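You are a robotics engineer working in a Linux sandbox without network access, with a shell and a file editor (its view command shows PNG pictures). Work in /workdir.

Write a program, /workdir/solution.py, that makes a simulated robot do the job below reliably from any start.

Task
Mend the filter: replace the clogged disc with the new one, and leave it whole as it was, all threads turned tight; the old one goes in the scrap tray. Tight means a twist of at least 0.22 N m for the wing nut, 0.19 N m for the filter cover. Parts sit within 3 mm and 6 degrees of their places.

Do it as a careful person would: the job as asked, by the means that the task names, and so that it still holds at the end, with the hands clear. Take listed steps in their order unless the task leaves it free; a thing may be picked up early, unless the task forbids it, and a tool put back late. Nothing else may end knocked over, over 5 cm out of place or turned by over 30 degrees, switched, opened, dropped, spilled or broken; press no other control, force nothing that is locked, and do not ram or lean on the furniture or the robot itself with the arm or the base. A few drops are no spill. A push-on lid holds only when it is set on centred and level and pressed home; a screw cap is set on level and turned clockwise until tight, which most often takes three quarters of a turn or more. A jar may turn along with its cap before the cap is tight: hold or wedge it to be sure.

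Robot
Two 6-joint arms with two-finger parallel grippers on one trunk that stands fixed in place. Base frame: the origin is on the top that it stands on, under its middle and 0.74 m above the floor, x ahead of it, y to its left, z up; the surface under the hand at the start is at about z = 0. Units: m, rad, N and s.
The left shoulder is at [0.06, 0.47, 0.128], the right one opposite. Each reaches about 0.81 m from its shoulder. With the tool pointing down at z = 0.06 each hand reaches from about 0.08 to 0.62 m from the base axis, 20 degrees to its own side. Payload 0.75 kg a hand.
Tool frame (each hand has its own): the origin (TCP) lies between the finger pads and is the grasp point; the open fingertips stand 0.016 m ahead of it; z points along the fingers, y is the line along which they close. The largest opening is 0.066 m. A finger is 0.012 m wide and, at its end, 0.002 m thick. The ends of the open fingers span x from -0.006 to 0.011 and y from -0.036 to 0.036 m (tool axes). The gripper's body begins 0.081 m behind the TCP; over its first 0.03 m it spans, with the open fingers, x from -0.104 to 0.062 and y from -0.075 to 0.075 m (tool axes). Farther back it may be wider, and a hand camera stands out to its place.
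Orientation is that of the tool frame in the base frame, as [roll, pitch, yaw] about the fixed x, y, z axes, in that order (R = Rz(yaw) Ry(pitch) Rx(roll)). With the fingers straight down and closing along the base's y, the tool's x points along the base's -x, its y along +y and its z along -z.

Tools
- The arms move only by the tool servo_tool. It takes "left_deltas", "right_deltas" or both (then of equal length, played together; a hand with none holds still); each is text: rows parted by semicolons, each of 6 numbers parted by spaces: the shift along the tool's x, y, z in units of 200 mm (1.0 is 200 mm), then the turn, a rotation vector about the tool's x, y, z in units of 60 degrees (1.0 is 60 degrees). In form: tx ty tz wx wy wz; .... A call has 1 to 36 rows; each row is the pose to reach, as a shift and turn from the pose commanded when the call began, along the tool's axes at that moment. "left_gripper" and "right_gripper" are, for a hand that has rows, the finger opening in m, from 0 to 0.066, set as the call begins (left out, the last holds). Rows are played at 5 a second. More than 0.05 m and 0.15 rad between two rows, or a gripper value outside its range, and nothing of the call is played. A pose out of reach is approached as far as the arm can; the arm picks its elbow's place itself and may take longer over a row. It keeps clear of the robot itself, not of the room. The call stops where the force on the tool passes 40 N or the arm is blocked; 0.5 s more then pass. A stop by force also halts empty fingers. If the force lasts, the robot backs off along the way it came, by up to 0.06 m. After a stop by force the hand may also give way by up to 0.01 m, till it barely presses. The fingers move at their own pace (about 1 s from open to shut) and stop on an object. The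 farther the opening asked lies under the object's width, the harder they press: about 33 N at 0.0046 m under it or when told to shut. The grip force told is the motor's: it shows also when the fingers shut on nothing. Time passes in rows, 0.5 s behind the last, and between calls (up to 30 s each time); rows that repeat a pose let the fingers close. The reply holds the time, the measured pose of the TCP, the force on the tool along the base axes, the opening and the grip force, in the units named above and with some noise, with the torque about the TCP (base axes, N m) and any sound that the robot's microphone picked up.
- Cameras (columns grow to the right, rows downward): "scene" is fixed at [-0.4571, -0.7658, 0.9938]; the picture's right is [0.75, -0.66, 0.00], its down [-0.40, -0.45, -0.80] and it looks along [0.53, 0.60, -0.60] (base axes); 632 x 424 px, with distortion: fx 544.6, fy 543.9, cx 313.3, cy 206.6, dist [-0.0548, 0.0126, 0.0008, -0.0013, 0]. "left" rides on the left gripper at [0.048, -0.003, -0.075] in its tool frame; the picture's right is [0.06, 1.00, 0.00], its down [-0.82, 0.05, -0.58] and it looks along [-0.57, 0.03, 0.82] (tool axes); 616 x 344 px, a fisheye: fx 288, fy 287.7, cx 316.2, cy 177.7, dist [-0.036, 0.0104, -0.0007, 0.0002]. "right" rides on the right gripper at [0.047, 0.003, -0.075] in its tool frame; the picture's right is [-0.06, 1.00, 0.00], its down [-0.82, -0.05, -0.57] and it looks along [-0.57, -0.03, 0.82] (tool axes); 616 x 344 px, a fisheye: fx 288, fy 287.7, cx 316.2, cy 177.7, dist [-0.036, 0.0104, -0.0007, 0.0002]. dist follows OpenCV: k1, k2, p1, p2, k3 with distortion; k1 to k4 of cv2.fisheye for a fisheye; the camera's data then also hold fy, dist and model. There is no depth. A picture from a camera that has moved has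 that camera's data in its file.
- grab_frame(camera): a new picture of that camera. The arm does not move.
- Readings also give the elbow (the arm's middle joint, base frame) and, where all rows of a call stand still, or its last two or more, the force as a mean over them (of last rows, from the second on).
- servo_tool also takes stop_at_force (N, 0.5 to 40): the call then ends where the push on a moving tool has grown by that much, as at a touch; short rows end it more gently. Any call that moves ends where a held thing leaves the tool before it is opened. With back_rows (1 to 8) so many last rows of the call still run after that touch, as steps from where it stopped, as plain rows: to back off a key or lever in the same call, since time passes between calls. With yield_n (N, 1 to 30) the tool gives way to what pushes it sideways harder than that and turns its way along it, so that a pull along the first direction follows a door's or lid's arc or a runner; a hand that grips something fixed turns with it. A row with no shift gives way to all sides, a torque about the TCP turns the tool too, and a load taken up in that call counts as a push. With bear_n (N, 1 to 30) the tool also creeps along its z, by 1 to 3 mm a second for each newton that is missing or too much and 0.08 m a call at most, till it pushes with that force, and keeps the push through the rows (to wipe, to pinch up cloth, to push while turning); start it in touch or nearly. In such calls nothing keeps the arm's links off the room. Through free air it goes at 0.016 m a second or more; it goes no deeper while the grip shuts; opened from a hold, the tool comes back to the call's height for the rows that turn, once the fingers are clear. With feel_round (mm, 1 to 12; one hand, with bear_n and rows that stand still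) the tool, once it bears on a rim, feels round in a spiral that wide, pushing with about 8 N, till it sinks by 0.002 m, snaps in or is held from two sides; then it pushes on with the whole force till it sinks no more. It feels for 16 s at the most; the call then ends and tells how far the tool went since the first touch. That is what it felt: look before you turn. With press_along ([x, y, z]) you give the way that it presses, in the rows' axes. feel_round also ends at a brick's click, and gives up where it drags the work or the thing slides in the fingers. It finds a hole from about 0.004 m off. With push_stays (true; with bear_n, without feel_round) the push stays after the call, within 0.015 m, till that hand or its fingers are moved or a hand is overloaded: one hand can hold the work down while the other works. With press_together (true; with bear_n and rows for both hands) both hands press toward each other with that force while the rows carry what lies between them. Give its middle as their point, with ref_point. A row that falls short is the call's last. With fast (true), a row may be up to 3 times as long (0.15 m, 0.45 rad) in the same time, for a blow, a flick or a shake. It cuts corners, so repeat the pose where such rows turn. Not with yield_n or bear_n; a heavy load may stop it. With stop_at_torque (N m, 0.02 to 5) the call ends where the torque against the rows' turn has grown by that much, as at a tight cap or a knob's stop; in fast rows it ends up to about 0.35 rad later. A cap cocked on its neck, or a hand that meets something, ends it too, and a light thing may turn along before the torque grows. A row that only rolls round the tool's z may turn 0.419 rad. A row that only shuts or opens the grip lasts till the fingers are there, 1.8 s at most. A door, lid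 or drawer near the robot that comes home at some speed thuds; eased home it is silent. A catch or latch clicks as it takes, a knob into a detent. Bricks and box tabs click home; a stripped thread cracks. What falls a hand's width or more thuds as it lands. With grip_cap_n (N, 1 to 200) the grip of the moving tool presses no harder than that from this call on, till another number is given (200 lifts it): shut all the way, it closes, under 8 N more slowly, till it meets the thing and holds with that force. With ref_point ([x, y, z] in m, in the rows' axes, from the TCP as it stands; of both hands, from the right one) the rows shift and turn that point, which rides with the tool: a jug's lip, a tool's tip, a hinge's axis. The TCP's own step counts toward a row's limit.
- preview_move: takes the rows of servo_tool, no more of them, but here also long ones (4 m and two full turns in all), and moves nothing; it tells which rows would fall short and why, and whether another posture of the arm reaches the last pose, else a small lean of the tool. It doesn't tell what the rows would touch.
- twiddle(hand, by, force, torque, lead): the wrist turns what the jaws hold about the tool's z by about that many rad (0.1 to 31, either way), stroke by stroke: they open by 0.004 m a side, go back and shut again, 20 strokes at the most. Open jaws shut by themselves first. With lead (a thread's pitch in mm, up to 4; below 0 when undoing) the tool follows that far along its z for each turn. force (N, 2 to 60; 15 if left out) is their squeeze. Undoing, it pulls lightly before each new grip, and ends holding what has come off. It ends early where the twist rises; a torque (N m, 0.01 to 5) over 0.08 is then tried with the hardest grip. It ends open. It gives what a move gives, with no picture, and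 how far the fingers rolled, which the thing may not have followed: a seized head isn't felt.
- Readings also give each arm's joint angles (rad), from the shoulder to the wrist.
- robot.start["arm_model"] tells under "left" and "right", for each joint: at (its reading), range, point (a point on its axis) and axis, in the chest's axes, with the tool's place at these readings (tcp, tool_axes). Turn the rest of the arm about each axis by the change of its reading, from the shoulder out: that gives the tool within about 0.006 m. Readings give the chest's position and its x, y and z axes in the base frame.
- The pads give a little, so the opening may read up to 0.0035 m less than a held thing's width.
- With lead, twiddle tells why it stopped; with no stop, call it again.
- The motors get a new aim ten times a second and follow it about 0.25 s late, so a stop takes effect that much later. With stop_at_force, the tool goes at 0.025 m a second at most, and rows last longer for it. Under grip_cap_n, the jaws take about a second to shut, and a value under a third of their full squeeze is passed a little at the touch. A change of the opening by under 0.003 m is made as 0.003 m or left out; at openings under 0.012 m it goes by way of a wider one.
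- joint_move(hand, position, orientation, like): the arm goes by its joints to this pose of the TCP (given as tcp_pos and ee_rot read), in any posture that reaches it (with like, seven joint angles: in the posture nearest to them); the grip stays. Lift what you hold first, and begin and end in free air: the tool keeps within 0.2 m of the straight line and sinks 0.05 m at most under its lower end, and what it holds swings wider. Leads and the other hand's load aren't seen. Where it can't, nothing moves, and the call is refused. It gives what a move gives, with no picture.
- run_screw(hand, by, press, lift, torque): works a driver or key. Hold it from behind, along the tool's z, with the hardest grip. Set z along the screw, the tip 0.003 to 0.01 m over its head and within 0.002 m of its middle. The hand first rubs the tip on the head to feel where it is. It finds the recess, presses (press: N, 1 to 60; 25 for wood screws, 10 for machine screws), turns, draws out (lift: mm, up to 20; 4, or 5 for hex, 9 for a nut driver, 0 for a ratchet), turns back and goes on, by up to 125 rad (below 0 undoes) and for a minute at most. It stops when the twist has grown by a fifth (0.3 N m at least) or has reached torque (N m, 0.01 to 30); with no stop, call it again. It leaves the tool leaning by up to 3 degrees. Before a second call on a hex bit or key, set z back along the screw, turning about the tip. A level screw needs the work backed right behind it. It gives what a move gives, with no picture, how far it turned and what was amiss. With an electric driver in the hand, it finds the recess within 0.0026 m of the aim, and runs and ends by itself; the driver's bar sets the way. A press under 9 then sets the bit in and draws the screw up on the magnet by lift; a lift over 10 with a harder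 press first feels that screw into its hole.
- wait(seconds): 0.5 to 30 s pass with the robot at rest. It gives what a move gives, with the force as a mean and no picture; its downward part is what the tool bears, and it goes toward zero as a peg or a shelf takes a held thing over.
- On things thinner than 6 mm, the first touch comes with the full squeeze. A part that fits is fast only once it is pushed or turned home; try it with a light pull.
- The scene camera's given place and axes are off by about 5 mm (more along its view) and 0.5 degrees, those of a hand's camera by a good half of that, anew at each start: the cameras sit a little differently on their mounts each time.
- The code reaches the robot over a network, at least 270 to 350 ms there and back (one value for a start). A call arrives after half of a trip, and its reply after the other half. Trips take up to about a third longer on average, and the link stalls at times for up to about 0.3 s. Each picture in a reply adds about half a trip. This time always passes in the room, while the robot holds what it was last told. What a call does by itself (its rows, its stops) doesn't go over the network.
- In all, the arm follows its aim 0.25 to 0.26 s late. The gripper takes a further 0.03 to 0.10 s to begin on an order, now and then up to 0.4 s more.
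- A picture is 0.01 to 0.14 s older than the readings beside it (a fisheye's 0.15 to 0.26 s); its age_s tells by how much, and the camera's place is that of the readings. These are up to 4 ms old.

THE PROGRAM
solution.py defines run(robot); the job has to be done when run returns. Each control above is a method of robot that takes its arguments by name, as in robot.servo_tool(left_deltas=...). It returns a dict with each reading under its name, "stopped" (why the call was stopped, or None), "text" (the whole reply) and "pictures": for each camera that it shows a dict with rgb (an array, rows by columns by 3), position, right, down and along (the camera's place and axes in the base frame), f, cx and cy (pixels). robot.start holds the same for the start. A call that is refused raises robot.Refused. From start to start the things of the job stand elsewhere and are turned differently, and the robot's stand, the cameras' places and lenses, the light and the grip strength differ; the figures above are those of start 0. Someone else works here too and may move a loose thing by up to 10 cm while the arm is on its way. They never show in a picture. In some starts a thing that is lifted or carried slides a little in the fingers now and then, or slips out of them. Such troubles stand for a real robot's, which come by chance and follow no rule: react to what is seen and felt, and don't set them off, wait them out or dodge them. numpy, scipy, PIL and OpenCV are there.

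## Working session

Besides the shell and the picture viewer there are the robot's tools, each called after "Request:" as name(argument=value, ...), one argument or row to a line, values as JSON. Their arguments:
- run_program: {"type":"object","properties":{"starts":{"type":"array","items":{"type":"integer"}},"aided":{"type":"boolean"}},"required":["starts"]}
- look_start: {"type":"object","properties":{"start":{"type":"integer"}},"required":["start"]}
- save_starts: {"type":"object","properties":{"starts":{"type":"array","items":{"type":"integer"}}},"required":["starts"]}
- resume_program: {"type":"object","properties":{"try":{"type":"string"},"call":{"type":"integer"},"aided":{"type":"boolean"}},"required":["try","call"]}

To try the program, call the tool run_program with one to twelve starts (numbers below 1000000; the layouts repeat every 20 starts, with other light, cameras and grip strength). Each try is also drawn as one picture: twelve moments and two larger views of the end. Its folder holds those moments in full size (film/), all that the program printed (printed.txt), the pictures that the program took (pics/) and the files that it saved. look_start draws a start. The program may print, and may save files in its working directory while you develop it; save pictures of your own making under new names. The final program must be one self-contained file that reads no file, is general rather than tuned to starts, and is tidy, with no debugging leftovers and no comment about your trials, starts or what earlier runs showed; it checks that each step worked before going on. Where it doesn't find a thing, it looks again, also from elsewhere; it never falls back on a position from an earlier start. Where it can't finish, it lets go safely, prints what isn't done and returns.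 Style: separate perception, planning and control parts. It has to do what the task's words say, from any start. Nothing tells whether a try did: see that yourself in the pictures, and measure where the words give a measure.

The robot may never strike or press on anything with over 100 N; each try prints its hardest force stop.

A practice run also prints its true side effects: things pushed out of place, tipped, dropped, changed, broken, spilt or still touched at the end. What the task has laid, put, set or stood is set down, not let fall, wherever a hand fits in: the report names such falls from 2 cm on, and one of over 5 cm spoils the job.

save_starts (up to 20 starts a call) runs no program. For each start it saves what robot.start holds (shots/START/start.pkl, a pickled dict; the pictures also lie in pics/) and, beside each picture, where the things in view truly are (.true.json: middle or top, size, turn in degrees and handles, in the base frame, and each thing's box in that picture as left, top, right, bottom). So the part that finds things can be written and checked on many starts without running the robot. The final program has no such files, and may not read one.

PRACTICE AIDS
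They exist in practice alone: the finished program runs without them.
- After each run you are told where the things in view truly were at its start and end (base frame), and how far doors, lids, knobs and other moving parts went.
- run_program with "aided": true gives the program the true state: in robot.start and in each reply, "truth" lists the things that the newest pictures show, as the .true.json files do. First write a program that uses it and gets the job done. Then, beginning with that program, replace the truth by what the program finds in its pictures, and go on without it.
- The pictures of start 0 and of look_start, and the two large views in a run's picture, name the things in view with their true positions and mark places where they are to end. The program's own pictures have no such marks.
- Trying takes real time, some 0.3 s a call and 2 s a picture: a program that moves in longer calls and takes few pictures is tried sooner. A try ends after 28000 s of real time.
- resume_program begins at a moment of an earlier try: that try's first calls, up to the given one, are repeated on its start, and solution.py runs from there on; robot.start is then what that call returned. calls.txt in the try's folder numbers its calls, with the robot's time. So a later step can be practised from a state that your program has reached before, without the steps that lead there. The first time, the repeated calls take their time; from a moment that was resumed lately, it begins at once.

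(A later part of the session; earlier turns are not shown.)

```bash
cd /workdir/runs; for s in 1 10 3; do n=$(grep -n "TROUBLE" 015_start$s/trace.txt | head -1| cut -d: -f1); echo "== $s"; sed -n "$((n-14)),+22p" 015_start$s/trace.txt | cut -c1-290; done; grep -h -B6 -m1 "TROUBLE out of" 015_start10/trace.txt | cut -c1-200
```

```text
== 1
plan clogged disc 2.08 right [ 20.1 100.  -50. ]
  #299 servo l n=21  t=624.1 p=[222.6 332.1 297. ] F=[4.7, -5.7, 4.3] Mz=-0.02 w=0.0659 q6=-0.007
  #300 servo r n=32  t=631.6 p=[246.7  45.9 118.2] F=[-6.8, -16.5, -3.9] Mz=-0.04 w=0.0659 q6=-1.819
  #302 pic right
fit clogged disc [242.2  49.9  66. ] [ 0.2  1.8 -0. ] 0 0.96
      truth clogged disc [240.  50.  73.] yaw -90.0 tilt 0 fit-truth [ 2.3  1.7 -0. ]
  #303 servo r n=5  t=635.5 p=[246.8  49.   79.5] F=[8.8, 18.3, 1.2] Mz=0.02 w=0.0659 q6=-1.868
  #304 servo r n=2  t=636.8 p=[246.   48.4  74.5] F=[0.7, -0.2, 3.5] Mz=0.04 w=0.0659 q6=-1.868
  #305 servo r n=2  t=638.0 p=[247.   51.8  81.8] F=[0.3, 1.7, -4.0] Mz=0.01 w=0.0659 q6=-1.855
  #306 servo r n=2  t=639.3 p=[245.3  48.4  71.8] F=[-8.2, -16.2, -1.0] Mz=-0.06 w=0.0659 q6=-1.864
  #307 servo r n=2  t=640.7 p=[246.1  50.8  78.7] F=[3.1, 7.3, -2.7] Mz=0.01 w=0.0659 q6=-1.876
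  #308 servo r n=2  t=642.0 p=[246.8  48.3  76.5] F=[-2.9, -6.5, 0.0] Mz=-0.07 w=0.0659 q6=-1.874
  #309 servo r n=1 {'right_gripper': 0.0} t=644.0 p=[246.7  48.9  73.2] F=[-2.7, -3.4, 0.9] Mz=0.11 w=0.0467 q6=-1.874
seized clogged disc 0.0467 [ 0.   0.1 -3.8 -0.2  0.3  0.5]
TROUBLE out of reach
TROUBLE out of reach
TROUBLE out of reach
TROUBLE out of reach
TROUBLE out of reach
TROUBLE out of reach
STEP withdraw call 309 real 873 MB 290
TROUBLE out of reach
TROUBLE out of reach
== 10
  #100 servo l n=2  t=241.9 p=[239.9  44.2 213.5] F=[-4.0, 9.8, -6.3] Mz=-0.02 w=0.0382 q6=2.627
pull 5.900693896376263
  #101 servo l n=1  t=242.9 p=[240.1  42.8 207.8] F=[5.2, -13.3, 1.3] Mz=0.01 w=0.0386 q6=2.627
  #102 servo l n=1 {'left_gripper': 0.066} t=244.4 p=[240.1  44.  205.6] F=[3.2, -8.2, 1.3] Mz=0.01 w=0.0659 q6=2.625
  #103 servo l n=8  t=246.8 p=[241.   44.9 205.6] F=[1.2, -2.8, -2.2] Mz=-0.01 w=0.0659 q6=0.023
  #104 servo l n=6  t=249.0 p=[238.   45.9 251.8] F=[3.7, -11.3, 3.3] Mz=0.01 w=0.0659 q6=0.024
  #105 servo l n=5  t=250.9 p=[236.4  47.8 251.3] F=[1.4, -5.8, 1.5] Mz=0.02 w=0.0659 q6=0.023
  #107 pic left
fit filter cover [238.5  48.9  59. ] [-0.  -0.2  0.1] -159 0.97
      truth filter cover [240.  50. 133.] yaw 21.0 tilt 0 fit-truth [-1.5 -1.3  0.1]
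  #108 servo l n=5  t=254.8 p=[237.5  47.2 211. ] F=[0.1, -1.0, 4.4] Mz=-0.02 w=0.0659 q6=0.026
  #109 servo l n=1 {'left_gripper': 0.0} t=256.4 p=[236.5  47.  209.6] F=[-3.0, 5.3, 7.7] Mz=-0.02 w=0.0382 q6=0.024
seized filter cover 0.0382 [-0.4 -0.  -0.  -0.2 -0.3 -0.1]
  #110 servo l n=10  t=258.8 p=[238.3  48.8 265.6] F=[-1.7, 4.6, -3.2] Mz=0.0 w=0.0 q6=0.017 stopped in row 5 (left hand): the held thing left the tool; the commanded pose is now the measured one
TROUBLE the filter cover slipped out of the fingers
  #112 servo l n=1 {'left_gripper': 0.066} t=262.5 p=[238.6  48.9 265.7] F=[0.2, 1.0, -0.3] Mz=-0.04 w=0.0659 q6=0.017
  #113 servo l n=3  t=264.0 p=[237.2  52.4 312.2] F=[-3.1, 7.9, -5.3] Mz=-0.06 w=0.0659 q6=0.012
  #114 joint l n=1  t=265.1 p=[237.3  52.3 312.3] F=[-0.5, 1.1, 1.5] Mz=0.03 w=0.0659 q6=0.014
  #115 servo l n=17  t=269.4 p=[285.5  85.  264.3] F=[7.3, -13.6, 7.3] Mz=0.02 w=0.0659 q6=-1.307
  #117 pic left
  #118 servo l n=15  t=275.2 p=[220.3 101.7 267.8] F=[4.9, -11.4, 5.8] Mz=-0.02 w=0.0659 q6=0.024
  #120 pic left
  #121 servo l n=15  t=280.9 p=[180.6  42.4 263.4] F=[-2.9, 13.1, -7.0] Mz=-0.04 w=0.0659 q6=1.347
== 3
seized filter cover 0.0371 [ 0.9 -0.6 -1.5  0.2 -0.  -0.4]
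  #114 servo l n=15  t=275.1 p=[290.8   0.4 210.2] F=[8.1, -16.8, 5.2] Mz=-0.04 w=0.0372 q6=2.628
stroke 298 [289.5  -0.6  59. ] -0.04 0.0372
  #115 servo l n=2  t=276.3 p=[290.8   0.8 215.7] F=[-7.5, 16.0, -9.3] Mz=-0.01 w=0.0371 q6=2.634
pull 5.456404596766051
  #116 servo l n=1  t=277.6 p=[289.4  -0.5 208.3] F=[9.1, -21.8, 6.4] Mz=-0.05 w=0.0371 q6=2.635
  #117 servo l n=1 {'left_gripper': 0.0553} t=278.9 p=[290.5   1.3 214.9] F=[-3.5, 5.7, -6.6] Mz=0.02 w=0.0551 q6=2.635
  #118 servo l n=15  t=282.8 p=[291.8   1.5 212.8] F=[-1.9, 5.2, -5.3] Mz=0.03 w=0.0551 q6=-2.569
  #119 servo l n=2  t=284.1 p=[291.    0.9 206.5] F=[-7.1, 15.7, -7.3] Mz=-0.03 w=0.0551 q6=-2.569
  #120 servo l n=2  t=285.4 p=[290.6   0.8 209.5] F=[-1.7, 3.2, -5.0] Mz=-0.02 w=0.0551 q6=-2.567
  #121 servo l n=1 {'left_gripper': 0.0} t=286.9 p=[290.2   0.8 209.5] F=[10.2, -18.4, 7.4] Mz=0.02 w=0.0373 q6=-2.567
seized filter cover 0.0373 [-0.4  0.2  0.4  0.  -0.1 -0.1]
  #122 servo l n=15  t=290.6 p=[280.5  -6.8 213.4] F=[-1.3, 4.0, -1.7] Mz=0.05 w=0.0285 q6=1.998 stops so far: 1, the hardest at 40 N stopped in row 15 (left hand): the force on the tool passed its limit at 40 N (the readings are from after the stop); the commanded pose is now the measured
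stroke 262 [289.5  -0.6  59. ] 0.05 0.0285
TROUBLE the filter cover slipped out of the fingers
  #124 servo l n=1 {'left_gripper': 0.066} t=294.0 p=[280.   -7.  213.4] F=[-3.2, 6.6, -3.1] Mz=0.07 w=0.066 q6=1.993 stops so far: 1, the hardest at 40 N
  #125 servo l n=2  t=295.3 p=[279.2  -5.1 241.9] F=[-5.8, 13.0, -6.5] Mz=-0.03 w=0.066 q6=1.993 stops so far: 1, the hardest at 40 N
  #126 joint l n=1  t=296.4 p=[279.   -4.7 243.5] F=[-5.2, 13.0, -5.7] Mz=0.01 w=0.066 q6=1.993 stops so far: 1, the hardest at 40 N
  #127 servo l n=21  t=301.6 p=[222.3 325.6 302.7] F=[4.1, -4.1, 6.2] Mz=0.04 w=0.066 q6=0.031 stops so far: 1, the hardest at 40 N
  #128 servo r n=19  t=306.4 p=[218.6  -1.7 269.5] F=[-5.3, -17.6, -10.4] Mz=0.03 w=0.066 q6=1.265 stops so far: 1, the hardest at 40 N
  #130 pic right
  #131 servo r n=15  t=312.2 p=[252.8 -60.4 268.8] F=[2.7, 6.7, 1.1] Mz=0.0 w=0.066 q6=-0.049 stops so far: 1, the hardest at 40 N
  #133 pic right
  #327 servo r n=2  t=675.8 p=[248.5  47.5  94.4] F=[-2.6, -4.9, -5.6] Mz=-0.01 w=0.0659 q6=-1.841
  #328 servo r n=2  t=677.0 p=[248.   45.5  87.7] F=[-2.8, -5.5, 0.5] Mz=-0.06 w=0.0659 q6=-1.848
  #329 servo r n=2  t=678.3 p=[248.4  47.2  91.1] F=[4.8, 8.4, -1.7] Mz=0.06 w=0.0659 q6=-1.841
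  #330 servo r n=2  t=679.6 p=[247.3  46.2  93.8] F=[-1.6, -3.3, -4.6] Mz=-0.11 w=0.0659 q6=-1.841
  #331 servo r n=1 {'right_gripper': 0.0} t=681.5 p=[247.5  46.2  93.7] F=[1.7, 1.4, 0.8] Mz=0.0 w=0.0441 q6=-1.841
seized clogged disc 0.0441 [-0.2  0.2  3.9 -0.3  0.3  0.8]
TROUBLE out of reach
```

```bash
cd /workdir/runs; for s in 0 1 2 3 4 5 6 10; do echo "== $s: $(grep -h '^STEP take_off_\|^pull\|^stroke' 015_start$s/trace.txt | awk '/^STEP/{printf "\n%s ",$2} /^stroke/{printf "s%s ",$2} /^pull/{printf "[%.1f] ",$2}' | cut -c1-200)"; done; grep -h -B12 -A12 -m1 "hardest at 60" 015_start2/trace.txt | cut -c1-330
```

```text
== 0: 
take_off_cover s298 s297 s298 s298 [0.0] s298 [5.8] 
take_off_nut s207 s179 s180 s180 s180 s180 s180 s180 s180 s180 s180 s180 [8.5] 
== 1: 
take_off_cover s297 s298 s297 s298 [8.2] 
take_off_nut s203 s181 s180 s180 s180 s180 s180 s180 s180 s180 s180 s180 [6.3] 
== 2: 
take_off_cover s297 s298 s298 s298 [0.1] s298 [7.0] 
take_off_nut s204 s180 s180 s180 s180 s180 s180 s180 s180 s180 s180 s180 [6.0] 
== 3: 
take_off_cover s297 s297 s298 s297 [-0.1] s298 [5.1] s298 [5.5] s262 s298 [5.9] 
take_off_nut s206 s181 s180 s180 s180 s180 s180 s180 s180 s180 s180 s181 [8.2] s-180 s-181 s-180 s-180 s-180 s-180 s-180 s-180 s-180 s-180 s-180 s-180 s-180 s-28 s-298 s-298 s-297 s-181 
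== 4: 
take_off_cover s298 s297 s298 s298 [9.1] 
take_off_nut s190 s180 s180 s180 s180 s180 s180 s180 s180 s180 s180 s180 [0.3] s180 [6.7] 
== 5: 
take_off_cover s298 s297 s298 s298 [7.7] 
take_off_nut s202 s181 s180 s180 s180 s180 s180 s180 s180 s180 s180 s180 [9.5] 
== 6: 
take_off_cover s298 s297 s297 s297 [7.5] 
take_off_nut s206 s181 s180 s180 s180 s179 s180 s180 s179 s181 s180 s180 [8.7] 
== 10: 
take_off_cover s298 s298 s298 s298 [5.9] s298 [6.3] 
take_off_nut s202 s180 s180 s180 s180 s180 s180 s180 s179 s180 s181 s180 [7.5] 
  #214 servo l n=2  t=463.8 p=[237.5  57.2 157.1] F=[-0.8, 1.0, -6.3] Mz=0.03 w=0.0659 q6=-0.047
  #215 servo l n=2  t=465.1 p=[239.1  55.9 159. ] F=[1.4, -4.1, -1.6] Mz=0.01 w=0.0659 q6=-0.051
  #216 servo l n=2  t=466.3 p=[238.9  57.7 155.9] F=[0.1, -2.0, 2.5] Mz=0.07 w=0.0659 q6=-0.061
  #217 servo l n=1 {'left_gripper': 0.0} t=468.3 p=[238.5  57.7 155.5] F=[-1.3, 1.0, 4.2] Mz=0.04 w=0.0443 q6=-0.065
seized pressure ring 0.0443 [ 0.   0.5 -1.2  0.5  0.2 -0.2]
  #218 servo l n=4  t=470.0 p=[239.9  56.6 198.3] F=[0.2, 0.8, -6.2] Mz=0.04 w=0.0443 q6=-0.061
  #219 servo l n=18  t=474.9 p=[136.5 204.4  44.1] F=[0.4, -1.9, 4.9] Mz=0.12 w=0.0443 q6=1.347
  #221 pic left
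held pressure ring [-0.6  1.  -0.7  0.  -0.9 -0.1] [np.float64(1.0), np.float64(1.0), np.float64(0.6)]
      truth pressure ring [141. 195.  34.] yaw -45.0 tilt 0 fit-truth [4.3 1.4 0.4]
  #222 servo l n=5  t=478.9 p=[139.  204.2  17.4] F=[-3.3, 6.7, 17.9] Mz=-0.14 w=0.0443 q6=1.417
lower [145.  195.   -1.5] [1.1 0.9 2.6]
  #223 servo l n=1 {'left_gripper': 0.066} t=480.1 p=[141.7 209.6  18.2] F=[0.3, 0.9, 2.1] Mz=0.05 w=0.0543 q6=1.408 stops so far: 1, the hardest at 60 N stopped in row 1 (left hand): the force on the tool passed its limit at 60 N (the readings are from after the stop); the commanded pose is now the measured one
  #224 servo l n=3  t=481.6 p=[140.5 206.7  60.6] F=[1.0, 0.3, -6.2] Mz=-0.07 w=0.0543 q6=1.304 stops so far: 1, the hardest at 60 N
  #226 pic left
fit pressure ring [145. 195.   0.] [1.8 3.9 0.4] 134 0.99
      truth pressure ring [143. 197.   6.] yaw -45.0 tilt 0 fit-truth [3.8 1.9 0.3]
STEP identify 4 call 226 real 683 MB 285
  #227 joint l n=1  t=484.8 p=[140.1 206.8  60.5] F=[0.1, -4.7, 0.9] Mz=0.01 w=0.0543 q6=1.299 stops so far: 1, the hardest at 60 N
  #228 servo l n=16  t=488.9 p=[236.5  61.7 181.7] F=[-4.7, 8.4, -2.4] Mz=0.02 w=0.0543 q6=-0.066 stops so far: 1, the hardest at 60 N
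  #230 pic left
top {'yellow': 0, 'blue': 0.87789386510849}
fit blue disc [243.2  53.6 122. ] [ 2.  -1.8  0. ] 0 0.98
      truth blue disc [240.  50. 129.] yaw -90.0 tilt 0 fit-truth [5.1 1.8 0. ]
STEP take_off blue disc call 230 real 689 MB 285
```

```bash
cd /workdir/runs; n=$(grep -n "STEP put_on " 015_start3/trace.txt | head -1 | cut -d: -f1); sed -n "$n,\$p" 015_start3/trace.txt | sed 's/ stops so far.*N$//; s/np.float64//g' | cut -c1-200 | awk 'NR<50 || NR>190'
```

```text
STEP put_on new disc call 351 real 989 MB 291
plan new disc 1.55 right [20.1  0.   0. ]
  #352 servo r n=13  t=745.4 p=[ 211.5 -161.    62.6] F=[2.0, 2.1, 4.1] Mz=-0.02 w=0.066 q6=-0.072
  #354 pic right
fit new disc [ 214.3 -162.8   -0.2] [-0.9  0.2  0.7] 0 0.99
      truth disc [ 216. -162.    7.] yaw 117.0 tilt 0 fit-truth [-2.6 -0.6  0.4]
  #355 servo r n=5  t=749.3 p=[ 211.4 -162.2   22.3] F=[0.7, 1.1, 5.2] Mz=0.04 w=0.066 q6=-0.058
  #356 servo r n=1 {'right_gripper': 0.0} t=751.3 p=[ 211.3 -161.6   22.4] F=[1.7, 1.2, 6.5] Mz=-0.05 w=0.0445 q6=-0.044
seized new disc 0.0445 [-0.5  0.5  0.5  0.2 -0.  -0.1]
  #357 servo r n=4  t=753.0 p=[ 211.7 -161.3   52.3] F=[-1.2, -1.0, -6.5] Mz=0.02 w=0.0444 q6=-0.038
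  #358 servo r n=17  t=757.3 p=[287.4  -0.9 201.9] F=[-5.2, -11.6, -4.6] Mz=0.01 w=0.0444 q6=-0.037
  #360 pic right
held new disc [ 0.7  0.6 -1.9  0.  -1.2 -0. ] [(1.0), (1.0), (0.4)]
      truth disc [292.  -1. 187.] yaw 117.0 tilt 0 fit-truth [-2.7 -1.4  0.5]
  #361 servo r n=2  t=760.6 p=[287.5   0.2 194.1] F=[-6.5, -11.0, -6.5] Mz=-0.02 w=0.0444 q6=-0.047
  #362 servo r n=4  t=762.3 p=[287.2   0.6 171.5] F=[0.7, 2.4, 4.5] Mz=0.02 w=0.0444 q6=-0.049
lower [288.7  -1.7 149.1] [0.1 0.5 1. ]
  #363 servo r n=3  t=763.7 p=[286.8   0.4 154.8] F=[1.1, 2.5, 5.4] Mz=0.0 w=0.0444 q6=-0.051
lower [288.7  -1.7 132.2] [-0.4  0.3  1.2]
  #364 servo r n=3  t=765.3 p=[286.6   0.1 138.2] F=[0.5, 2.1, 5.2] Mz=0.03 w=0.0444 q6=-0.061
lower [288.7  -1.7 115.2] [-0.6 -0.1  1.6]
  #365 servo r n=3  t=766.7 p=[286.7  -0.2 121.9] F=[0.4, 1.7, 4.8] Mz=0.02 w=0.0444 q6=-0.054
lower [288.7  -1.7  98.3] [-0.5 -0.4  2.2]
  #366 servo r n=3  t=768.2 p=[286.5  -0.1 104.7] F=[-0.3, 1.3, 4.5] Mz=0.0 w=0.0444 q6=-0.054
lower [288.7  -1.7  81.4] [-0.6 -0.4  1.9]
  #367 servo r n=3  t=769.7 p=[286.7   0.3  89.1] F=[-1.2, 0.1, 8.0] Mz=0.06 w=0.0444 q6=-0.051
lower [288.7  -1.7  64.5] [-0.5  0.1  3.2]
  #368 servo r n=1 {'right_gripper': 0.066} t=771.1 p=[287.3  -0.1  86.3] F=[1.4, 1.3, 3.7] Mz=0.0 w=0.066 q6=-0.051
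  #369 servo r n=3  t=772.6 p=[287.5   0.3 128.6] F=[-0.3, -1.9, -5.3] Mz=0.0 w=0.066 q6=-0.051
  #371 pic right
fit new disc [288.7  -1.7  66. ] [-0.5  0.3  0.2] 0 0.97
      truth disc [291.   0.  73.] yaw 117.0 tilt 0 fit-truth [-2.8 -1.5  0.2]
STEP put_on yellow disc call 371 real 1027 MB 291
plan yellow disc 0.55 left [20.1 25.   0. ]
  #372 servo r n=22  t=780.6 p=[ 223.5 -325.1  300. ] F=[5.4, 5.9, 5.5] Mz=-0.01 w=0.066 q6=-0.042
  #373 servo l n=23  t=786.1 p=[381.2 108.9  59.7] F=[1.0, -0.7, 4.0] Mz=0.02 w=0.0657 q6=0.675
  #375 pic left
fit yellow disc [385.9 103.7   0. ] [0.2 0.1 0.3] 41 0.99
      truth yellow disc [386. 105.   7.] yaw -49.0 tilt 0 fit-truth [ 0.1 -1.2  0.3]
  #376 servo l n=5  t=790.0 p=[382.6 109.6  18.6] F=[-0.2, -0.1, 3.3] Mz=0.07 w=0.0657 q6=0.721
  #377 servo l n=1 {'left_gripper': 0.0} t=792.0 p=[382.5 109.5  18.5] F=[-1.1, 1.4, 2.4] Mz=0.02 w=0.0445 q6=0.721
seized yellow disc 0.0445 [-0.6  0.6 -1.   0.2  0.  -0.3]
  #378 servo l n=4  t=793.7 p=[382.8 109.7  50.1] F=[0.0, 0.4, -5.0] Mz=-0.02 w=0.0445 q6=0.695
  #379 servo l n=17  t=798.0 p=[286.3   5.1 197.2] F=[0.1, -1.4, 2.9] Mz=0.02 w=0.0445 q6=0.033
  #381 pic left
held yellow disc [-0.5  0.6 -0.3  0.  -1.7 -0. ] [(0.98), (0.97), (0.73)]
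      truth yellow disc [288.   0. 185.] yaw -89.0 tilt 0 fit-truth [ 0.2 -0.6  0.6]
  #382 servo l n=2  t=801.3 p=[286.7   4.2 192.2] F=[-4.4, 10.2, -3.8] Mz=-0.03 w=0.0445 q6=0.038
  #383 servo l n=2  t=802.6 p=[286.5   4.8 190.6] F=[2.4, -2.4, 4.2] Mz=0.0 w=0.0445 q6=0.038
seized wing nut 0.0408 [-0.6 -0.1 -1.  -0.3 -0.  -0. ]
  #478 servo l n=4  t=958.5 p=[262.6 168.2  49.4] F=[0.2, 0.8, -6.2] Mz=0.04 w=0.0408 q6=0.042
  #479 servo l n=23  t=964.1 p=[290.1   0.3 200.6] F=[-7.4, 15.2, -6.6] Mz=-0.02 w=0.0408 q6=1.604
  #481 pic left
held wing nut [-0.9  0.6  0.7  0.  -0.5 -0.3] [(0.93), (0.89), (0.88)]
      truth wing nut [291.  -1. 191.] yaw -64.0 tilt 0 fit-truth [-1.2  0.9 -2. ]
  #482 servo l n=2  t=967.5 p=[288.9  -0.7 195.2] F=[8.7, -18.2, 6.0] Mz=0.04 w=0.0408 q6=1.611
  #483 servo l n=2  t=968.8 p=[287.6   2.1 189.6] F=[-4.6, 8.6, -3.0] Mz=0.04 w=0.0408 q6=1.604
  #484 servo l n=2  t=970.1 p=[289.7  -1.1 199.7] F=[6.7, -13.5, 3.0] Mz=-0.04 w=0.0408 q6=1.609
  #485 servo l n=2  t=971.4 p=[288.8   1.6 193. ] F=[-0.7, -2.0, 3.0] Mz=-0.03 w=0.0408 q6=1.6
  #486 servo l n=2  t=972.6 p=[288.7  -0.4 189.7] F=[-4.9, 9.9, -2.8] Mz=-0.04 w=0.0408 q6=1.6
  #487 servo l n=2  t=973.9 p=[288.6   1.1 192.8] F=[4.2, -8.1, 0.5] Mz=0.02 w=0.0408 q6=1.607
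  #488 servo l n=3  t=975.4 p=[289.   -0.9 182.8] F=[7.2, -15.4, 7.1] Mz=-0.02 w=0.0408 q6=1.607
lower [288.3  -0.1 154.5] [ 0.3 -1.5  6.8]
  #489 servo l n=3  t=976.9 p=[290.5   0.6 182.2] F=[-7.6, 15.1, -6.6] Mz=0.03 w=0.0408 q6=1.606
  #490 servo l n=2  t=978.2 p=[290.3   1.7 186.3] F=[4.3, -8.4, -1.1] Mz=0.01 w=0.0408 q6=1.606
  #491 servo l n=2  t=979.5 p=[291.2   0.4 187.1] F=[5.3, -9.5, 1.5] Mz=-0.05 w=0.0408 q6=1.606
  #492 servo l n=3  t=980.9 p=[291.6  -0.8 182.8] F=[8.4, -16.1, 6.4] Mz=-0.02 w=0.0408 q6=1.606
lower [290.3  -0.1 154.5] [ 1.1 -1.3  6.8]
  #493 servo l n=3  t=982.4 p=[287.1  -0.2 188.2] F=[0.9, -1.7, -1.6] Mz=-0.01 w=0.0408 q6=1.606
  #494 servo l n=3  t=983.9 p=[287.3  -1.  182.8] F=[7.9, -17.0, 6.7] Mz=0.0 w=0.0408 q6=1.606
lower [286.3  -0.1 154.5] [ 0.9 -1.6  6.8]
  #495 servo l n=3  t=985.4 p=[288.8   2.3 193. ] F=[-2.8, 4.9, -5.5] Mz=-0.03 w=0.0408 q6=1.606
  #496 servo l n=2  t=986.6 p=[289.9   1.3 185.9] F=[-2.1, 3.3, 0.9] Mz=-0.02 w=0.0408 q6=1.606
  #497 servo l n=2  t=987.9 p=[289.1   3.2 188.4] F=[1.1, -1.7, -3.8] Mz=0.0 w=0.0408 q6=1.606
  #498 servo l n=3  t=989.4 p=[289.3   1.1 179. ] F=[9.4, -16.0, 5.2] Mz=0.0 w=0.0408 q6=1.606
lower [288.3   1.9 154.5] [ 0.7 -1.3  2.9]
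  #499 servo l n=33 {'stop_at_torque': 0.15} t=997.0 p=[289.2   1.5 180.7] F=[6.5, -12.3, 2.1] Mz=0.01 w=0.0408 q6=-1.529
stroke -180 [288.3  -0.1 155.4] 0.01 0.0408
  #500 servo l n=1 {'left_gripper': 0.059} t=998.4 p=[289.1   1.4 180.7] F=[4.4, -9.3, 2.0] Mz=0.03 w=0.0588 q6=-1.532
  #501 servo l n=10  t=1001.3 p=[288.7   1.6 179.7] F=[6.3, -11.6, 3.2] Mz=-0.05 w=0.0588 q6=1.618
  #502 servo l n=2  t=1002.6 p=[289.8   0.4 175.3] F=[-6.4, 13.6, -5.0] Mz=-0.01 w=0.0588 q6=1.627
  #503 servo l n=1 {'left_gripper': 0.0} t=1004.6 p=[289.6   0.9 174.4] F=[-7.7, 16.0, -0.2] Mz=0.02 w=0.0408 q6=1.627
seized wing nut 0.0408 [ 0.5 -0.3 -2.   0.2  0.1  0.3]
  #504 servo l n=12 {'stop_at_torque': 0.15} t=1007.9 p=[289.6   0.8 173.9] F=[-7.7, 14.8, -0.7] Mz=0.07 w=0.0408 q6=-1.531
stroke -181 [288.3  -0.1 154.7] 0.07 0.0408
  #505 servo l n=1 {'left_gripper': 0.059} t=1010.0 p=[289.3   0.9 173.8] F=[4.3, -7.7, 3.4] Mz=0.03 w=0.0588 q6=-1.531
  #506 servo l n=10  t=1012.9 p=[288.9  -0.9 174.8] F=[-1.4, 4.3, -0.2] Mz=-0.01 w=0.0588 q6=1.607
  #507 servo l n=2  t=1014.2 p=[289.1  -0.3 178.2] F=[6.1, -13.1, 1.1] Mz=-0.01 w=0.0588 q6=1.611
  #508 servo l n=2  t=1015.5 p=[289.6   0.  177. ] F=[0.4, -1.0, 3.7] Mz=0.0 w=0.0588 q6=1.611
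  #509 servo l n=2  t=1016.8 p=[289.2   0.3 173.9] F=[-4.7, 8.9, -3.2] Mz=-0.01 w=0.0588 q6=1.611
  #510 servo l n=2  t=1018.1 p=[288.8   1.5 175.7] F=[3.3, -6.3, -2.4] Mz=0.06 w=0.0588 q6=1.604
  #511 servo l n=1 {'left_gripper': 0.0} t=1020.1 p=[289.4   0.8 175.7] F=[8.6, -20.3, 3.1] Mz=0.01 w=0.0408 q6=1.604
seized wing nut 0.0408 [ 0.3 -0.4 -0.1  0.1  0.  -0.1]
  #512 servo l n=12 {'stop_at_torque': 0.15} t=1023.4 p=[289.9   1.1 175.3] F=[9.7, -20.7, 5.2] Mz=0.07 w=0.0408 q6=-1.536
stroke -180 [288.3  -0.1 154.1] 0.07 0.0408
  #513 servo l n=1 {'left_gripper': 0.059} t=1024.9 p=[289.6   1.3 177.4] F=[5.8, -12.9, 2.6] Mz=-0.05 w=0.0588 q6=-1.536
  #514 servo l n=10  t=1027.8 p=[289.    2.7 179.5] F=[2.5, -5.8, -0.9] Mz=0.0 w=0.0588 q6=1.607
  #515 servo l n=2  t=1029.1 p=[288.9   1.1 173. ] F=[-2.7, 6.1, -0.1] Mz=-0.02 w=0.0588 q6=1.609
  #516 servo l n=2  t=1030.4 p=[288.7   0.9 176. ] F=[4.4, -8.9, 0.2] Mz=-0.01 w=0.0588 q6=1.609
  #517 servo l n=1 {'left_gripper': 0.0} t=1032.4 p=[288.8   0.8 176.1] F=[3.0, -6.7, 0.8] Mz=0.01 w=0.0408 q6=1.609
seized wing nut 0.0408 [-0.3 -0.3  0.9 -0.4 -0.1  0.1]
  #518 servo l n=12 {'stop_at_torque': 0.15} t=1036.7 p=[290.    1.4 175.6] F=[0.5, 1.2, -12.2] Mz=0.04 w=0.0408 q6=-1.532
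stroke -180 [288.3  -0.1 153.5] 0.04 0.0408
  #519 servo l n=1 {'left_gripper': 0.059} t=1038.0 p=[289.5   0.9 176.5] F=[0.2, 1.3, -4.1] Mz=0.03 w=0.0588 q6=-1.538
  #520 servo l n=10  t=1040.9 p=[288.9   0.9 177.7] F=[1.7, -2.3, -3.7] Mz=-0.07 w=0.0588 q6=1.613
  #521 servo l n=2  t=1042.2 p=[288.6   0.4 172.4] F=[-5.6, 11.3, -3.1] Mz=0.01 w=0.0588 q6=1.611
  #522 servo l n=2  t=1043.5 p=[289.1   0.5 175.4] F=[4.8, -7.8, -1.1] Mz=0.05 w=0.0588 q6=1.606
  #523 servo l n=1 {'left_gripper': 0.0} t=1045.4 p=[288.2   0.3 175.4] F=[1.4, -2.8, 0.3] Mz=-0.01 w=0.0408 q6=1.606
seized wing nut 0.0408 [-0.8 -0.9  0.9 -0.3 -0.  -0.2]
  #524 servo l n=12 {'stop_at_torque': 0.15} t=1048.7 p=[290.8   1.9 175.3] F=[2.5, -1.5, -8.9] Mz=0.07 w=0.0408 q6=-1.532
stroke -180 [288.3  -0.1 152.9] 0.07 0.0408
  #525 servo l n=1 {'left_gripper': 0.059} t=1050.0 p=[289.7   1.  175.2] F=[0.2, 0.3, -3.5] Mz=0.02 w=0.0588 q6=-1.536
  #526 servo l n=10  t=1052.9 p=[289.    0.  176.1] F=[4.1, -7.1, 0.1] Mz=-0.04 w=0.0588 q6=1.613
  #527 servo l n=2  t=1054.2 p=[288.9   0.1 176.1] F=[5.2, -9.1, 0.5] Mz=-0.03 w=0.0588 q6=1.613
  #528 servo l n=2  t=1055.5 p=[288.3   0.9 172.3] F=[-0.8, 2.6, 1.6] Mz=-0.01 w=0.0588 q6=1.613
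  #529 servo l n=1 {'left_gripper': 0.0} t=1057.5 p=[288.5   0.7 170.1] F=[-6.4, 12.1, 0.3] Mz=-0.02 w=0.0408 q6=1.613
seized wing nut 0.0408 [-0.5 -0.6 -3.7  0.5  0.2 -0. ]
  #530 servo l n=12 {'stop_at_torque': 0.15} t=1060.8 p=[290.3   1.4 169.5] F=[1.0, 0.7, 0.4] Mz=0.05 w=0.0408 q6=-1.529
stroke -180 [288.3  -0.1 152.2] 0.05 0.0408
  #531 servo l n=1 {'left_gripper': 0.059} t=1062.4 p=[289.    0.9 169.4] F=[-3.8, 6.0, -2.0] Mz=0.01 w=0.0588 q6=-1.538
  #532 servo l n=10  t=1065.3 p=[287.8   1.  169.5] F=[-0.7, 1.1, 1.1] Mz=-0.02 w=0.0588 q6=1.611
  #533 servo l n=2  t=1066.6 p=[289.1   0.2 174.2] F=[7.0, -15.8, 4.8] Mz=-0.04 w=0.0588 q6=1.614
  #534 servo l n=2  t=1067.9 p=[288.7   1.1 174.5] F=[1.6, -4.5, -1.1] Mz=0.03 w=0.0588 q6=1.614
  #535 servo l n=1 {'left_gripper': 0.0} t=1069.9 p=[288.8   0.7 175. ] F=[-5.5, 8.5, -12.5] Mz=0.0 w=0.0408 q6=1.614
seized wing nut 0.0408 [-0.3 -0.4  1.7 -0.2  0.   0.1]
  #536 servo l n=12 {'stop_at_torque': 0.15} t=1073.7 p=[289.7   1.1 174.4] F=[3.5, -6.4, -2.6] Mz=0.06 w=0.0408 q6=-1.529
stroke -180 [288.3  -0.1 151.6] 0.06 0.0408
  #537 servo l n=1 {'left_gripper': 0.059} t=1075.0 p=[289.2   2.4 174.5] F=[-0.2, 2.1, -5.7] Mz=0.01 w=0.0588 q6=-1.534
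  #538 servo l n=10  t=1077.9 p=[289.5   2.7 174.9] F=[-1.3, 2.6, -4.8] Mz=0.0 w=0.0588 q6=1.606
  #539 servo l n=2  t=1079.1 p=[289.2   0.8 175.3] F=[7.1, -13.7, 4.3] Mz=-0.03 w=0.0588 q6=1.614
  #540 servo l n=2  t=1080.4 p=[288.8   0.1 172.6] F=[-1.8, 1.4, 2.6] Mz=0.01 w=0.0588 q6=1.613
  #541 servo l n=2  t=1081.7 p=[288.8   0.1 172.6] F=[0.0, -0.8, 1.3] Mz=-0.01 w=0.0588 q6=1.607
  #542 servo l n=2  t=1083.0 p=[288.2   1.1 171. ] F=[-4.7, 9.5, -2.7] Mz=0.0 w=0.0588 q6=1.614
  #543 servo l n=2  t=1084.3 p=[288.6   1.5 171.1] F=[6.0, -11.2, 1.4] Mz=-0.02 w=0.0588 q6=1.609
  #544 servo l n=1 {'left_gripper': 0.0} t=1086.3 p=[289.    0.6 171.2] F=[4.9, -8.5, -1.5] Mz=-0.03 w=0.0408 q6=1.607
seized wing nut 0.0408 [-0.  -0.6 -1.4  0.1 -0.1 -0.2]
  #545 servo l n=12 {'stop_at_torque': 0.15} t=1089.6 p=[289.9   1.1 170.9] F=[6.9, -11.6, -0.7] Mz=0.0 w=0.0408 q6=-1.529
stroke -180 [288.3  -0.1 151. ] 0.0 0.0408
  #546 servo l n=1 {'left_gripper': 0.059} t=1090.9 p=[289.2   0.8 170.9] F=[-0.6, 1.0, -4.6] Mz=0.04 w=0.0588 q6=-1.539
  #547 servo l n=10  t=1093.7 p=[288.5   1.2 171.6] F=[5.3, -10.0, 1.4] Mz=-0.01 w=0.0588 q6=1.611
  #548 servo l n=1 {'left_gripper': 0.0} t=1095.8 p=[289.    0.7 171.8] F=[5.6, -9.8, 1.6] Mz=-0.03 w=0.0408 q6=1.618
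seized wing nut 0.0408 [-0.  -0.5 -0.2  0.1 -0.1  0.1]
  #549 servo l n=12 {'stop_at_torque': 0.15} t=1099.0 p=[290.2   1.3 171.2] F=[4.1, -9.0, -2.5] Mz=0.07 w=0.0408 q6=-1.532
stroke -180 [288.3  -0.1 150.4] 0.07 0.0408
  #550 servo l n=1 {'left_gripper': 0.059} t=1100.3 p=[288.9   0.6 172.3] F=[6.2, -12.2, 1.4] Mz=0.01 w=0.0588 q6=-1.532
  #551 servo l n=10  t=1103.2 p=[288.4   0.2 173.8] F=[4.3, -7.7, -0.7] Mz=0.02 w=0.0588 q6=1.609
  #552 servo l n=2  t=1104.5 p=[289.7   0.7 172.9] F=[7.7, -15.8, 4.4] Mz=0.0 w=0.0588 q6=1.607
  #553 servo l n=1 {'left_gripper': 0.0} t=1106.5 p=[289.6   1.  172. ] F=[-1.9, 1.5, -3.7] Mz=-0.02 w=0.0408 q6=1.607
seized wing nut 0.0408 [ 0.5 -0.2  0.6 -0.2 -0.2  0. ]
  #554 servo l n=12 {'stop_at_torque': 0.15} t=1109.8 p=[289.5   1.  171.5] F=[-2.2, 3.1, -10.4] Mz=0.07 w=0.0408 q6=-1.534
stroke -180 [288.3  -0.1 149.7] 0.07 0.0408
  #555 servo l n=1 {'left_gripper': 0.059} t=1111.1 p=[289.7   1.2 172. ] F=[7.8, -14.5, 3.6] Mz=-0.04 w=0.0588 q6=-1.534
  #556 servo l n=10  t=1114.0 p=[290.3   2.2 174. ] F=[-1.8, 4.1, -5.6] Mz=-0.01 w=0.0588 q6=1.604
  #557 servo l n=2  t=1115.3 p=[289.1   1.6 171. ] F=[1.7, -2.4, 3.7] Mz=-0.03 w=0.0588 q6=1.614
  #558 servo l n=1 {'left_gripper': 0.0} t=1117.3 p=[288.9   0.9 170.6] F=[-1.4, 4.3, -0.9] Mz=-0.04 w=0.0408 q6=1.613
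seized wing nut 0.0408 [-0.1 -0.4 -0.2 -0.4 -0.1  0.3]
  #559 servo l n=33 {'stop_at_torque': 0.1} t=1126.4 p=[290.2   1.1 169.8] F=[1.9, -3.2, 3.2] Mz=0.05 w=0.0408 q6=-1.534
stroke -180 [288.3  -0.1 149.1] 0.05 0.0408
  #560 servo l n=1 {'left_gripper': 0.059} t=1128.1 p=[290.1   1.  169.4] F=[4.2, -7.5, 3.9] Mz=0.01 w=0.0588 q6=-1.534
  #561 servo l n=10  t=1131.0 p=[288.9   0.7 168.4] F=[-5.6, 12.3, -3.3] Mz=-0.02 w=0.0588 q6=1.6
  #562 servo l n=2  t=1132.2 p=[288.9   0.2 171.2] F=[7.7, -15.3, 3.6] Mz=-0.03 w=0.0588 q6=1.607
  #563 servo l n=1 {'left_gripper': 0.0} t=1134.2 p=[288.7   0.9 172.5] F=[8.3, -16.3, 5.0] Mz=-0.06 w=0.0408 q6=1.607
seized wing nut 0.0408 [-0.3 -0.4  2.3 -0.3 -0.1  0.3]
  #564 servo l n=33 {'stop_at_torque': 0.1} t=1142.9 p=[290.1   1.5 171.9] F=[9.9, -16.6, 4.9] Mz=0.03 w=0.0408 q6=-1.527
stroke -180 [288.3  -0.1 148.5] 0.03 0.0408
  #565 servo l n=1 {'left_gripper': 0.059} t=1144.2 p=[288.6   0.6 171.7] F=[4.1, -6.6, -0.4] Mz=0.01 w=0.0588 q6=-1.538
  #566 servo l n=10  t=1147.1 p=[288.1   0.6 171.9] F=[5.6, -8.6, -0.1] Mz=-0.04 w=0.0588 q6=1.611
  #567 servo l n=2  t=1148.4 p=[288.7   1.1 170.1] F=[0.7, -1.8, 4.1] Mz=0.0 w=0.0588 q6=1.611
  #568 servo l n=1 {'left_gripper': 0.0} t=1150.4 p=[289.1   0.7 169.1] F=[-4.6, 7.8, -0.1] Mz=0.0 w=0.0408 q6=1.611
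seized wing nut 0.0408 [ 0.  -0.4 -0.4 -0.1 -0.1  0.1]
  #569 servo l n=33 {'stop_at_torque': 0.1} t=1160.4 p=[289.9   1.2 168.6] F=[-3.6, 7.9, -0.3] Mz=0.07 w=0.0408 q6=-1.531
stroke -180 [288.3  -0.1 147.9] 0.07 0.0408
  #570 servo l n=1 {'left_gripper': 0.059} t=1162.1 p=[289.8   1.2 168.1] F=[4.3, -8.7, 4.8] Mz=0.01 w=0.0588 q6=-1.531
  #571 servo l n=10  t=1165.0 p=[289.8   0.8 165. ] F=[2.5, -6.3, 4.0] Mz=-0.02 w=0.0588 q6=1.611
  #572 servo l n=2  t=1166.3 p=[289.6   1.4 167.1] F=[0.2, 0.6, -5.8] Mz=0.0 w=0.0588 q6=1.611
  #573 servo l n=1 {'left_gripper': 0.0} t=1168.3 p=[290.1   1.4 170.6] F=[-1.1, 1.3, -2.2] Mz=0.0 w=0.0408 q6=1.606
seized wing nut 0.0408 [ 1.1  0.2  1.8 -0.2 -0.2 -0. ]
  #574 servo l n=33 {'stop_at_torque': 0.1} t=1171.0 p=[290.3   1.1 170.6] F=[3.9, -9.6, 5.5] Mz=-0.05 w=0.0408 q6=1.126 stops so far: 1, the hardest at 40 N stopped in row 6 (left hand): the torque g
stroke -28 [288.3  -0.1 147.8] -0.05 0.0408
  #576 servo l n=3  t=1174.3 p=[290.4   1.1 170.6] F=[0.5, -2.8, 2.0] Mz=0.68 w=0.0408 q6=1.119
tighten 0.68 -0.4
  #577 servo l n=1  t=1175.4 p=[290.4   1.1 170.6] F=[4.6, -9.7, 6.7] Mz=-0.08 w=0.0408 q6=1.115
  #578 servo l n=1 {'left_gripper': 0.059} t=1176.7 p=[290.1   0.9 170. ] F=[3.8, -7.9, 2.5] Mz=-0.05 w=0.0588 q6=1.121
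  #579 servo l n=1 {'left_gripper': 0.066} t=1178.0 p=[290.2   1.  170. ] F=[0.9, -2.2, 0.9] Mz=-0.03 w=0.0658 q6=1.127
  #580 servo l n=3  t=1179.5 p=[289.7   2.3 219.1] F=[-8.2, 14.9, -8.5] Mz=0.05 w=0.0658 q6=1.126
  #582 pic left
fit wing nut [288.3  -0.1 148. ] [ 0.4  0.7 -0. ] -90 0.94
      truth wing nut [290.   0. 158.] yaw 90.0 tilt 0 fit-truth [-1.3  0.5 -0.2]
STEP put_on_cover filter cover call 582 real 1474 MB 291
  #583 joint l n=1  t=1183.1 p=[289.8   2.3 219. ] F=[1.1, -3.9, 4.2] Mz=0.02 w=0.0658 q6=1.124
  #584 servo l n=19  t=1187.8 p=[247.6 346.  184.5] F=[-1.1, 0.1, 3.7] Mz=0.03 w=0.0658 q6=0.028
  #586 pic left
fit filter cover [252.1 344.9   0. ] [-0.2  0.1  0.2] 59 1.0
      truth filter cover [250. 345.  74.] yaw -169.0 tilt 0 fit-truth [1.9 0.1 0.2]
  #587 servo l n=5  t=1191.8 p=[247.  347.5 147.5] F=[-2.3, -0.5, 3.5] Mz=-0.01 w=0.0658 q6=0.037
  #588 servo l n=1 {'left_gripper': 0.0} t=1193.8 p=[247.2 346.5 149.3] F=[-3.7, 0.6, 8.0] Mz=0.01 w=0.0372 q6=0.035
seized filter cover 0.0372 [ 0.8 -0.6  1.5 -0.5 -0.3  0.3]
  #589 servo l n=3  t=1195.3 p=[247.7 346.4 175.8] F=[1.5, -1.4, -6.6] Mz=-0.01 w=0.0371 q6=0.037
  #590 servo l n=24  t=1201.1 p=[286.3   4.4 328.9] F=[8.8, -15.6, 9.3] Mz=-0.05 w=0.0371 q6=0.04
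  #592 pic left
held filter cover [ 1.6 -0.8 -1.3  0.2  0.  -1.2] [(0.82), (0.82), (0.82)]
      truth filter cover [287.   0. 253.] yaw 160.0 tilt 1 fit-truth [-0.2  1.5  1.7]
  #593 servo l n=2  t=1204.6 p=[287.9   3.4 319.8] F=[7.0, -13.9, 7.0] Mz=-0.06 w=0.0371 q6=0.031
  #595 pic left
held filter cover [ 0.5 -0.4 -0.1  0.1  0.  -0.5] [(0.83), (0.82), (0.81)]
      truth filter cover [290.   0. 244.] yaw 160.0 tilt 0 fit-truth [-0.9  0.7  1.8]
  #596 servo l n=4  t=1208.4 p=[288.1   3.6 297.9] F=[7.3, -13.4, 6.2] Mz=-0.01 w=0.0371 q6=0.04
lower [288.3  -0.1 150.5] [ 1.2  0.1 -0.5]
  #597 servo l n=3  t=1209.8 p=[287.6   3.  281.8] F=[6.6, -12.9, 5.1] Mz=0.01 w=0.0371 q6=0.042
lower [288.3  -0.1 135. ] [ 0.7 -0.8 -1. ]
  #598 servo l n=3  t=1211.4 p=[287.7   2.9 266.3] F=[6.4, -13.1, 5.8] Mz=-0.04 w=0.0371 q6=0.042
lower [288.3  -0.1 119.5] [ 0.8 -0.9 -0.9]
  #599 servo l n=3  t=1212.8 p=[287.6   2.6 251.4] F=[6.7, -13.2, 5.1] Mz=-0.02 w=0.0371 q6=0.04
lower [288.3  -0.1 104. ] [ 0.8 -1.4 -0.3]
  #600 servo l n=3  t=1214.3 p=[287.5   3.2 235. ] F=[5.9, -12.4, 3.8] Mz=0.01 w=0.0371 q6=0.04
lower [288.3  -0.1  88.5] [ 0.6 -0.8 -1.3]
  #601 servo l n=3  t=1215.8 p=[287.    2.9 218.1] F=[-2.3, 3.0, -0.8] Mz=0.03 w=0.0371 q6=0.04
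lower [288.3  -0.1  73. ] [-0.9 -0.5 -2.7]
  #602 servo l n=3  t=1217.4 p=[287.8   2.3 209.4] F=[1.8, -2.1, 2.9] Mz=-0.03 w=0.0374 q6=0.038
lower [288.3  -0.1  57.5] [ 1.  -2.7  4.2]
  #603 servo l n=1 {'left_gripper': 0.066} t=1218.9 p=[297.2   6.5 208.8] F=[6.3, -2.4, 13.1] Mz=-0.13 w=0.0651 q6=0.04
  #604 servo l n=3  t=1220.4 p=[289.9   2.8 247.7] F=[-5.1, 9.8, -5.4] Mz=0.01 w=0.066 q6=0.04
  #606 pic left
fit filter cover [288.3  -0.1  59. ] [ 1.5 -0.6  0.1] 28 1.0
      truth filter cover [290.   0. 133.] yaw 161.0 tilt 0 fit-truth [-0.2 -0.7  0.1]
  #607 servo l n=6  t=1224.5 p=[290.1   0.7 212.1] F=[-8.0, 15.1, -7.5] Mz=-0.05 w=0.066 q6=0.035
  #608 servo l n=8  t=1227.0 p=[291.4   0.6 212.9] F=[-7.2, 14.8, -7.5] Mz=-0.01 w=0.066 q6=2.632
  #609 servo l n=2  t=1228.3 p=[290.9  -0.  210.6] F=[9.4, -19.3, 6.7] Mz=0.03 w=0.066 q6=2.637
  #610 servo l n=1 {'left_gripper': 0.0} t=1230.3 p=[289.6   0.3 210.4] F=[6.6, -13.1, 4.4] Mz=-0.03 w=0.0371 q6=2.637
seized filter cover 0.0371 [-1.1 -0.3  1.4 -0.2 -0.1  0.1]
  #611 servo l n=36 {'stop_at_torque': 0.15} t=1240.0 p=[290.    1.9 208.9] F=[-3.6, 6.1, -14.4] Mz=0.08 w=0.0371 q6=-0.89
  #612 servo l n=18 {'stop_at_torque': 0.15} t=1244.5 p=[290.4   0.7 208.3] F=[0.8, -2.4, -10.4] Mz=0.04 w=0.0371 q6=-2.56
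stroke -298 [289.8  -0.7  56.5] 0.04 0.0371
  #613 servo l n=1 {'left_gripper': 0.0553} t=1246.0 p=[290.    0.1 212.9] F=[-2.7, 3.5, -6.6] Mz=0.03 w=0.0551 q6=-2.566
  #614 servo l n=15  t=1249.9 p=[290.5  -0.2 212.3] F=[2.4, -3.0, -1.9] Mz=-0.02 w=0.0551 q6=2.635
  #615 servo l n=2  t=1251.2 p=[290.4  -0.4 208.2] F=[8.4, -18.5, 7.4] Mz=-0.03 w=0.0551 q6=2.635
  #616 servo l n=1 {'left_gripper': 0.0} t=1252.7 p=[289.8  -0.1 208.4] F=[9.3, -19.8, 7.6] Mz=0.01 w=0.0372 q6=2.641
seized filter cover 0.0372 [-1.  -0.6  1.8 -0.4 -0.2  0.3]
  #617 servo l n=19 {'stop_at_torque': 0.15} t=1257.4 p=[290.8   0.6 206.1] F=[-7.7, 14.9, -18.1] Mz=0.09 w=0.0372 q6=-2.562
stroke -298 [289.8  -0.7  54. ] 0.09 0.0372
  #618 servo l n=1 {'left_gripper': 0.0553} t=1258.7 p=[290.5   0.4 209.3] F=[8.3, -18.2, 6.9] Mz=-0.02 w=0.0552 q6=-2.567
  #619 servo l n=15  t=1262.6 p=[290.3   0.3 211. ] F=[-2.4, 5.0, -4.8] Mz=-0.01 w=0.0552 q6=2.635
  #620 servo l n=2  t=1263.9 p=[290.9  -0.3 202.8] F=[0.2, -2.2, 4.1] Mz=0.02 w=0.0552 q6=2.628
  #621 servo l n=1 {'left_gripper': 0.0} t=1265.3 p=[289.7  -0.5 201.4] F=[-8.2, 17.0, 0.1] Mz=0.0 w=0.0374 q6=2.628
seized filter cover 0.0374 [-1.  -1.1 -2.7  0.2  0.1 -0.5]
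  #622 servo l n=19 {'stop_at_torque': 0.15} t=1270.0 p=[291.2   0.1 199.1] F=[5.6, -11.7, 15.4] Mz=0.11 w=0.0374 q6=-2.564
stroke -297 [289.8  -0.7  51.6] 0.11 0.0374
  #623 servo l n=1 {'left_gripper': 0.0553} t=1271.9 p=[294.    2.  198.9] F=[8.2, -10.7, 9.9] Mz=-0.04 w=0.0549 q6=-2.564
  #624 servo l n=15  t=1275.8 p=[291.6  -0.3 198.1] F=[0.5, -0.8, 2.4] Mz=-0.08 w=0.0554 q6=2.635
  #625 servo l n=2  t=1277.1 p=[291.1  -0.4 201.6] F=[1.7, -4.3, -3.3] Mz=0.0 w=0.0554 q6=2.637
  #626 servo l n=2  t=1278.4 p=[289.1   2.8 204.2] F=[8.7, -17.0, 5.9] Mz=0.02 w=0.0554 q6=2.634
  #627 servo l n=2  t=1279.7 p=[291.5  -0.5 200.4] F=[0.5, -1.6, 4.1] Mz=0.0 w=0.0554 q6=2.634
  #628 servo l n=2  t=1281.0 p=[290.6   1.6 201.3] F=[1.7, -2.0, -2.8] Mz=0.01 w=0.0554 q6=2.628
  #629 servo l n=2  t=1282.2 p=[290.5   1.2 204.2] F=[9.2, -19.0, 6.3] Mz=-0.03 w=0.0554 q6=2.635
  #630 servo l n=2  t=1283.5 p=[290.8   0.9 201.5] F=[-2.0, 4.5, -0.3] Mz=-0.04 w=0.0554 q6=2.635
  #631 servo l n=1 {'left_gripper': 0.0} t=1284.8 p=[289.6   0.2 199.9] F=[1.9, -4.3, 6.7] Mz=-0.01 w=0.0381 q6=2.637
seized filter cover 0.0381 [-1.1 -0.4 -1.7  0.3  0.1  0. ]
  #632 servo l n=36 {'stop_at_torque': 0.1} t=1294.9 p=[289.7   1.5 198.3] F=[7.6, -14.7, 12.5] Mz=-0.25 w=0.0381 q6=-0.52 stops so far: 1, the hardest at 40 N stopped in row 34 (left hand): the torqu
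stroke -181 [289.8  -0.7  50. ] -0.25 0.0381
  #634 servo l n=3  t=1298.2 p=[289.7   1.5 198.3] F=[-5.2, 9.5, 0.0] Mz=0.1 w=0.0381 q6=-0.517
tighten 0.1 -0.0
  #635 servo l n=3  t=1299.7 p=[289.8   1.5 198.3] F=[-5.3, 6.3, -1.3] Mz=0.28 w=0.0381 q6=-0.565
tighten 0.28 -2.8
  #636 servo l n=3  t=1301.2 p=[289.8   1.5 198.3] F=[-2.9, 3.6, -0.6] Mz=0.34 w=0.0381 q6=-0.592
tighten 0.34 -4.3
  #637 servo l n=3  t=1302.7 p=[289.8   1.5 198.3] F=[-3.6, 4.0, -0.8] Mz=0.37 w=0.0381 q6=-0.623
tighten 0.37 -6.1
  #638 servo l n=1  t=1303.8 p=[289.8   1.5 198.3] F=[0.2, -1.2, 0.0] Mz=-0.23 w=0.0381 q6=-0.621
  #639 servo l n=1 {'left_gripper': 0.0553} t=1305.1 p=[290.    1.6 198.3] F=[-1.5, 4.3, -1.2] Mz=0.01 w=0.0551 q6=-0.602
  #640 servo l n=3  t=1306.7 p=[290.    1.9 200.7] F=[-7.4, 14.7, -6.9] Mz=0.0 w=0.0551 q6=0.056
  #641 servo l n=6  t=1308.7 p=[288.2   8.4 253.9] F=[5.7, -11.6, 5.0] Mz=-0.03 w=0.0551 q6=0.044
  #643 pic left
fit filter cover [289.8  -0.7  50. ] [-0.1 -0.3  0.1] 28 1.0
      truth filter cover [290.   0. 124.] yaw 168.0 tilt 0 fit-truth [-0.3 -1.   0.1]
STEP withdraw call 643 real 1612 MB 291
  #644 servo l n=1 {'left_gripper': 0.066} t=1312.0 p=[287.9   8.2 253.9] F=[3.5, -8.5, 2.0] Mz=0.05 w=0.066 q6=0.038
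  #645 servo l n=3  t=1313.5 p=[288.5   4.7 297. ] F=[-5.0, 11.5, -7.1] Mz=0.01 w=0.066 q6=0.031
  #646 joint l n=1  t=1314.6 p=[287.    3.5 294.8] F=[-0.6, 0.4, 1.6] Mz=0.06 w=0.066 q6=0.009
  #647 servo l n=16  t=1318.7 p=[218.9 324.6 293.4] F=[5.1, -4.3, 3.1] Mz=-0.06 w=0.066 q6=0.012
```

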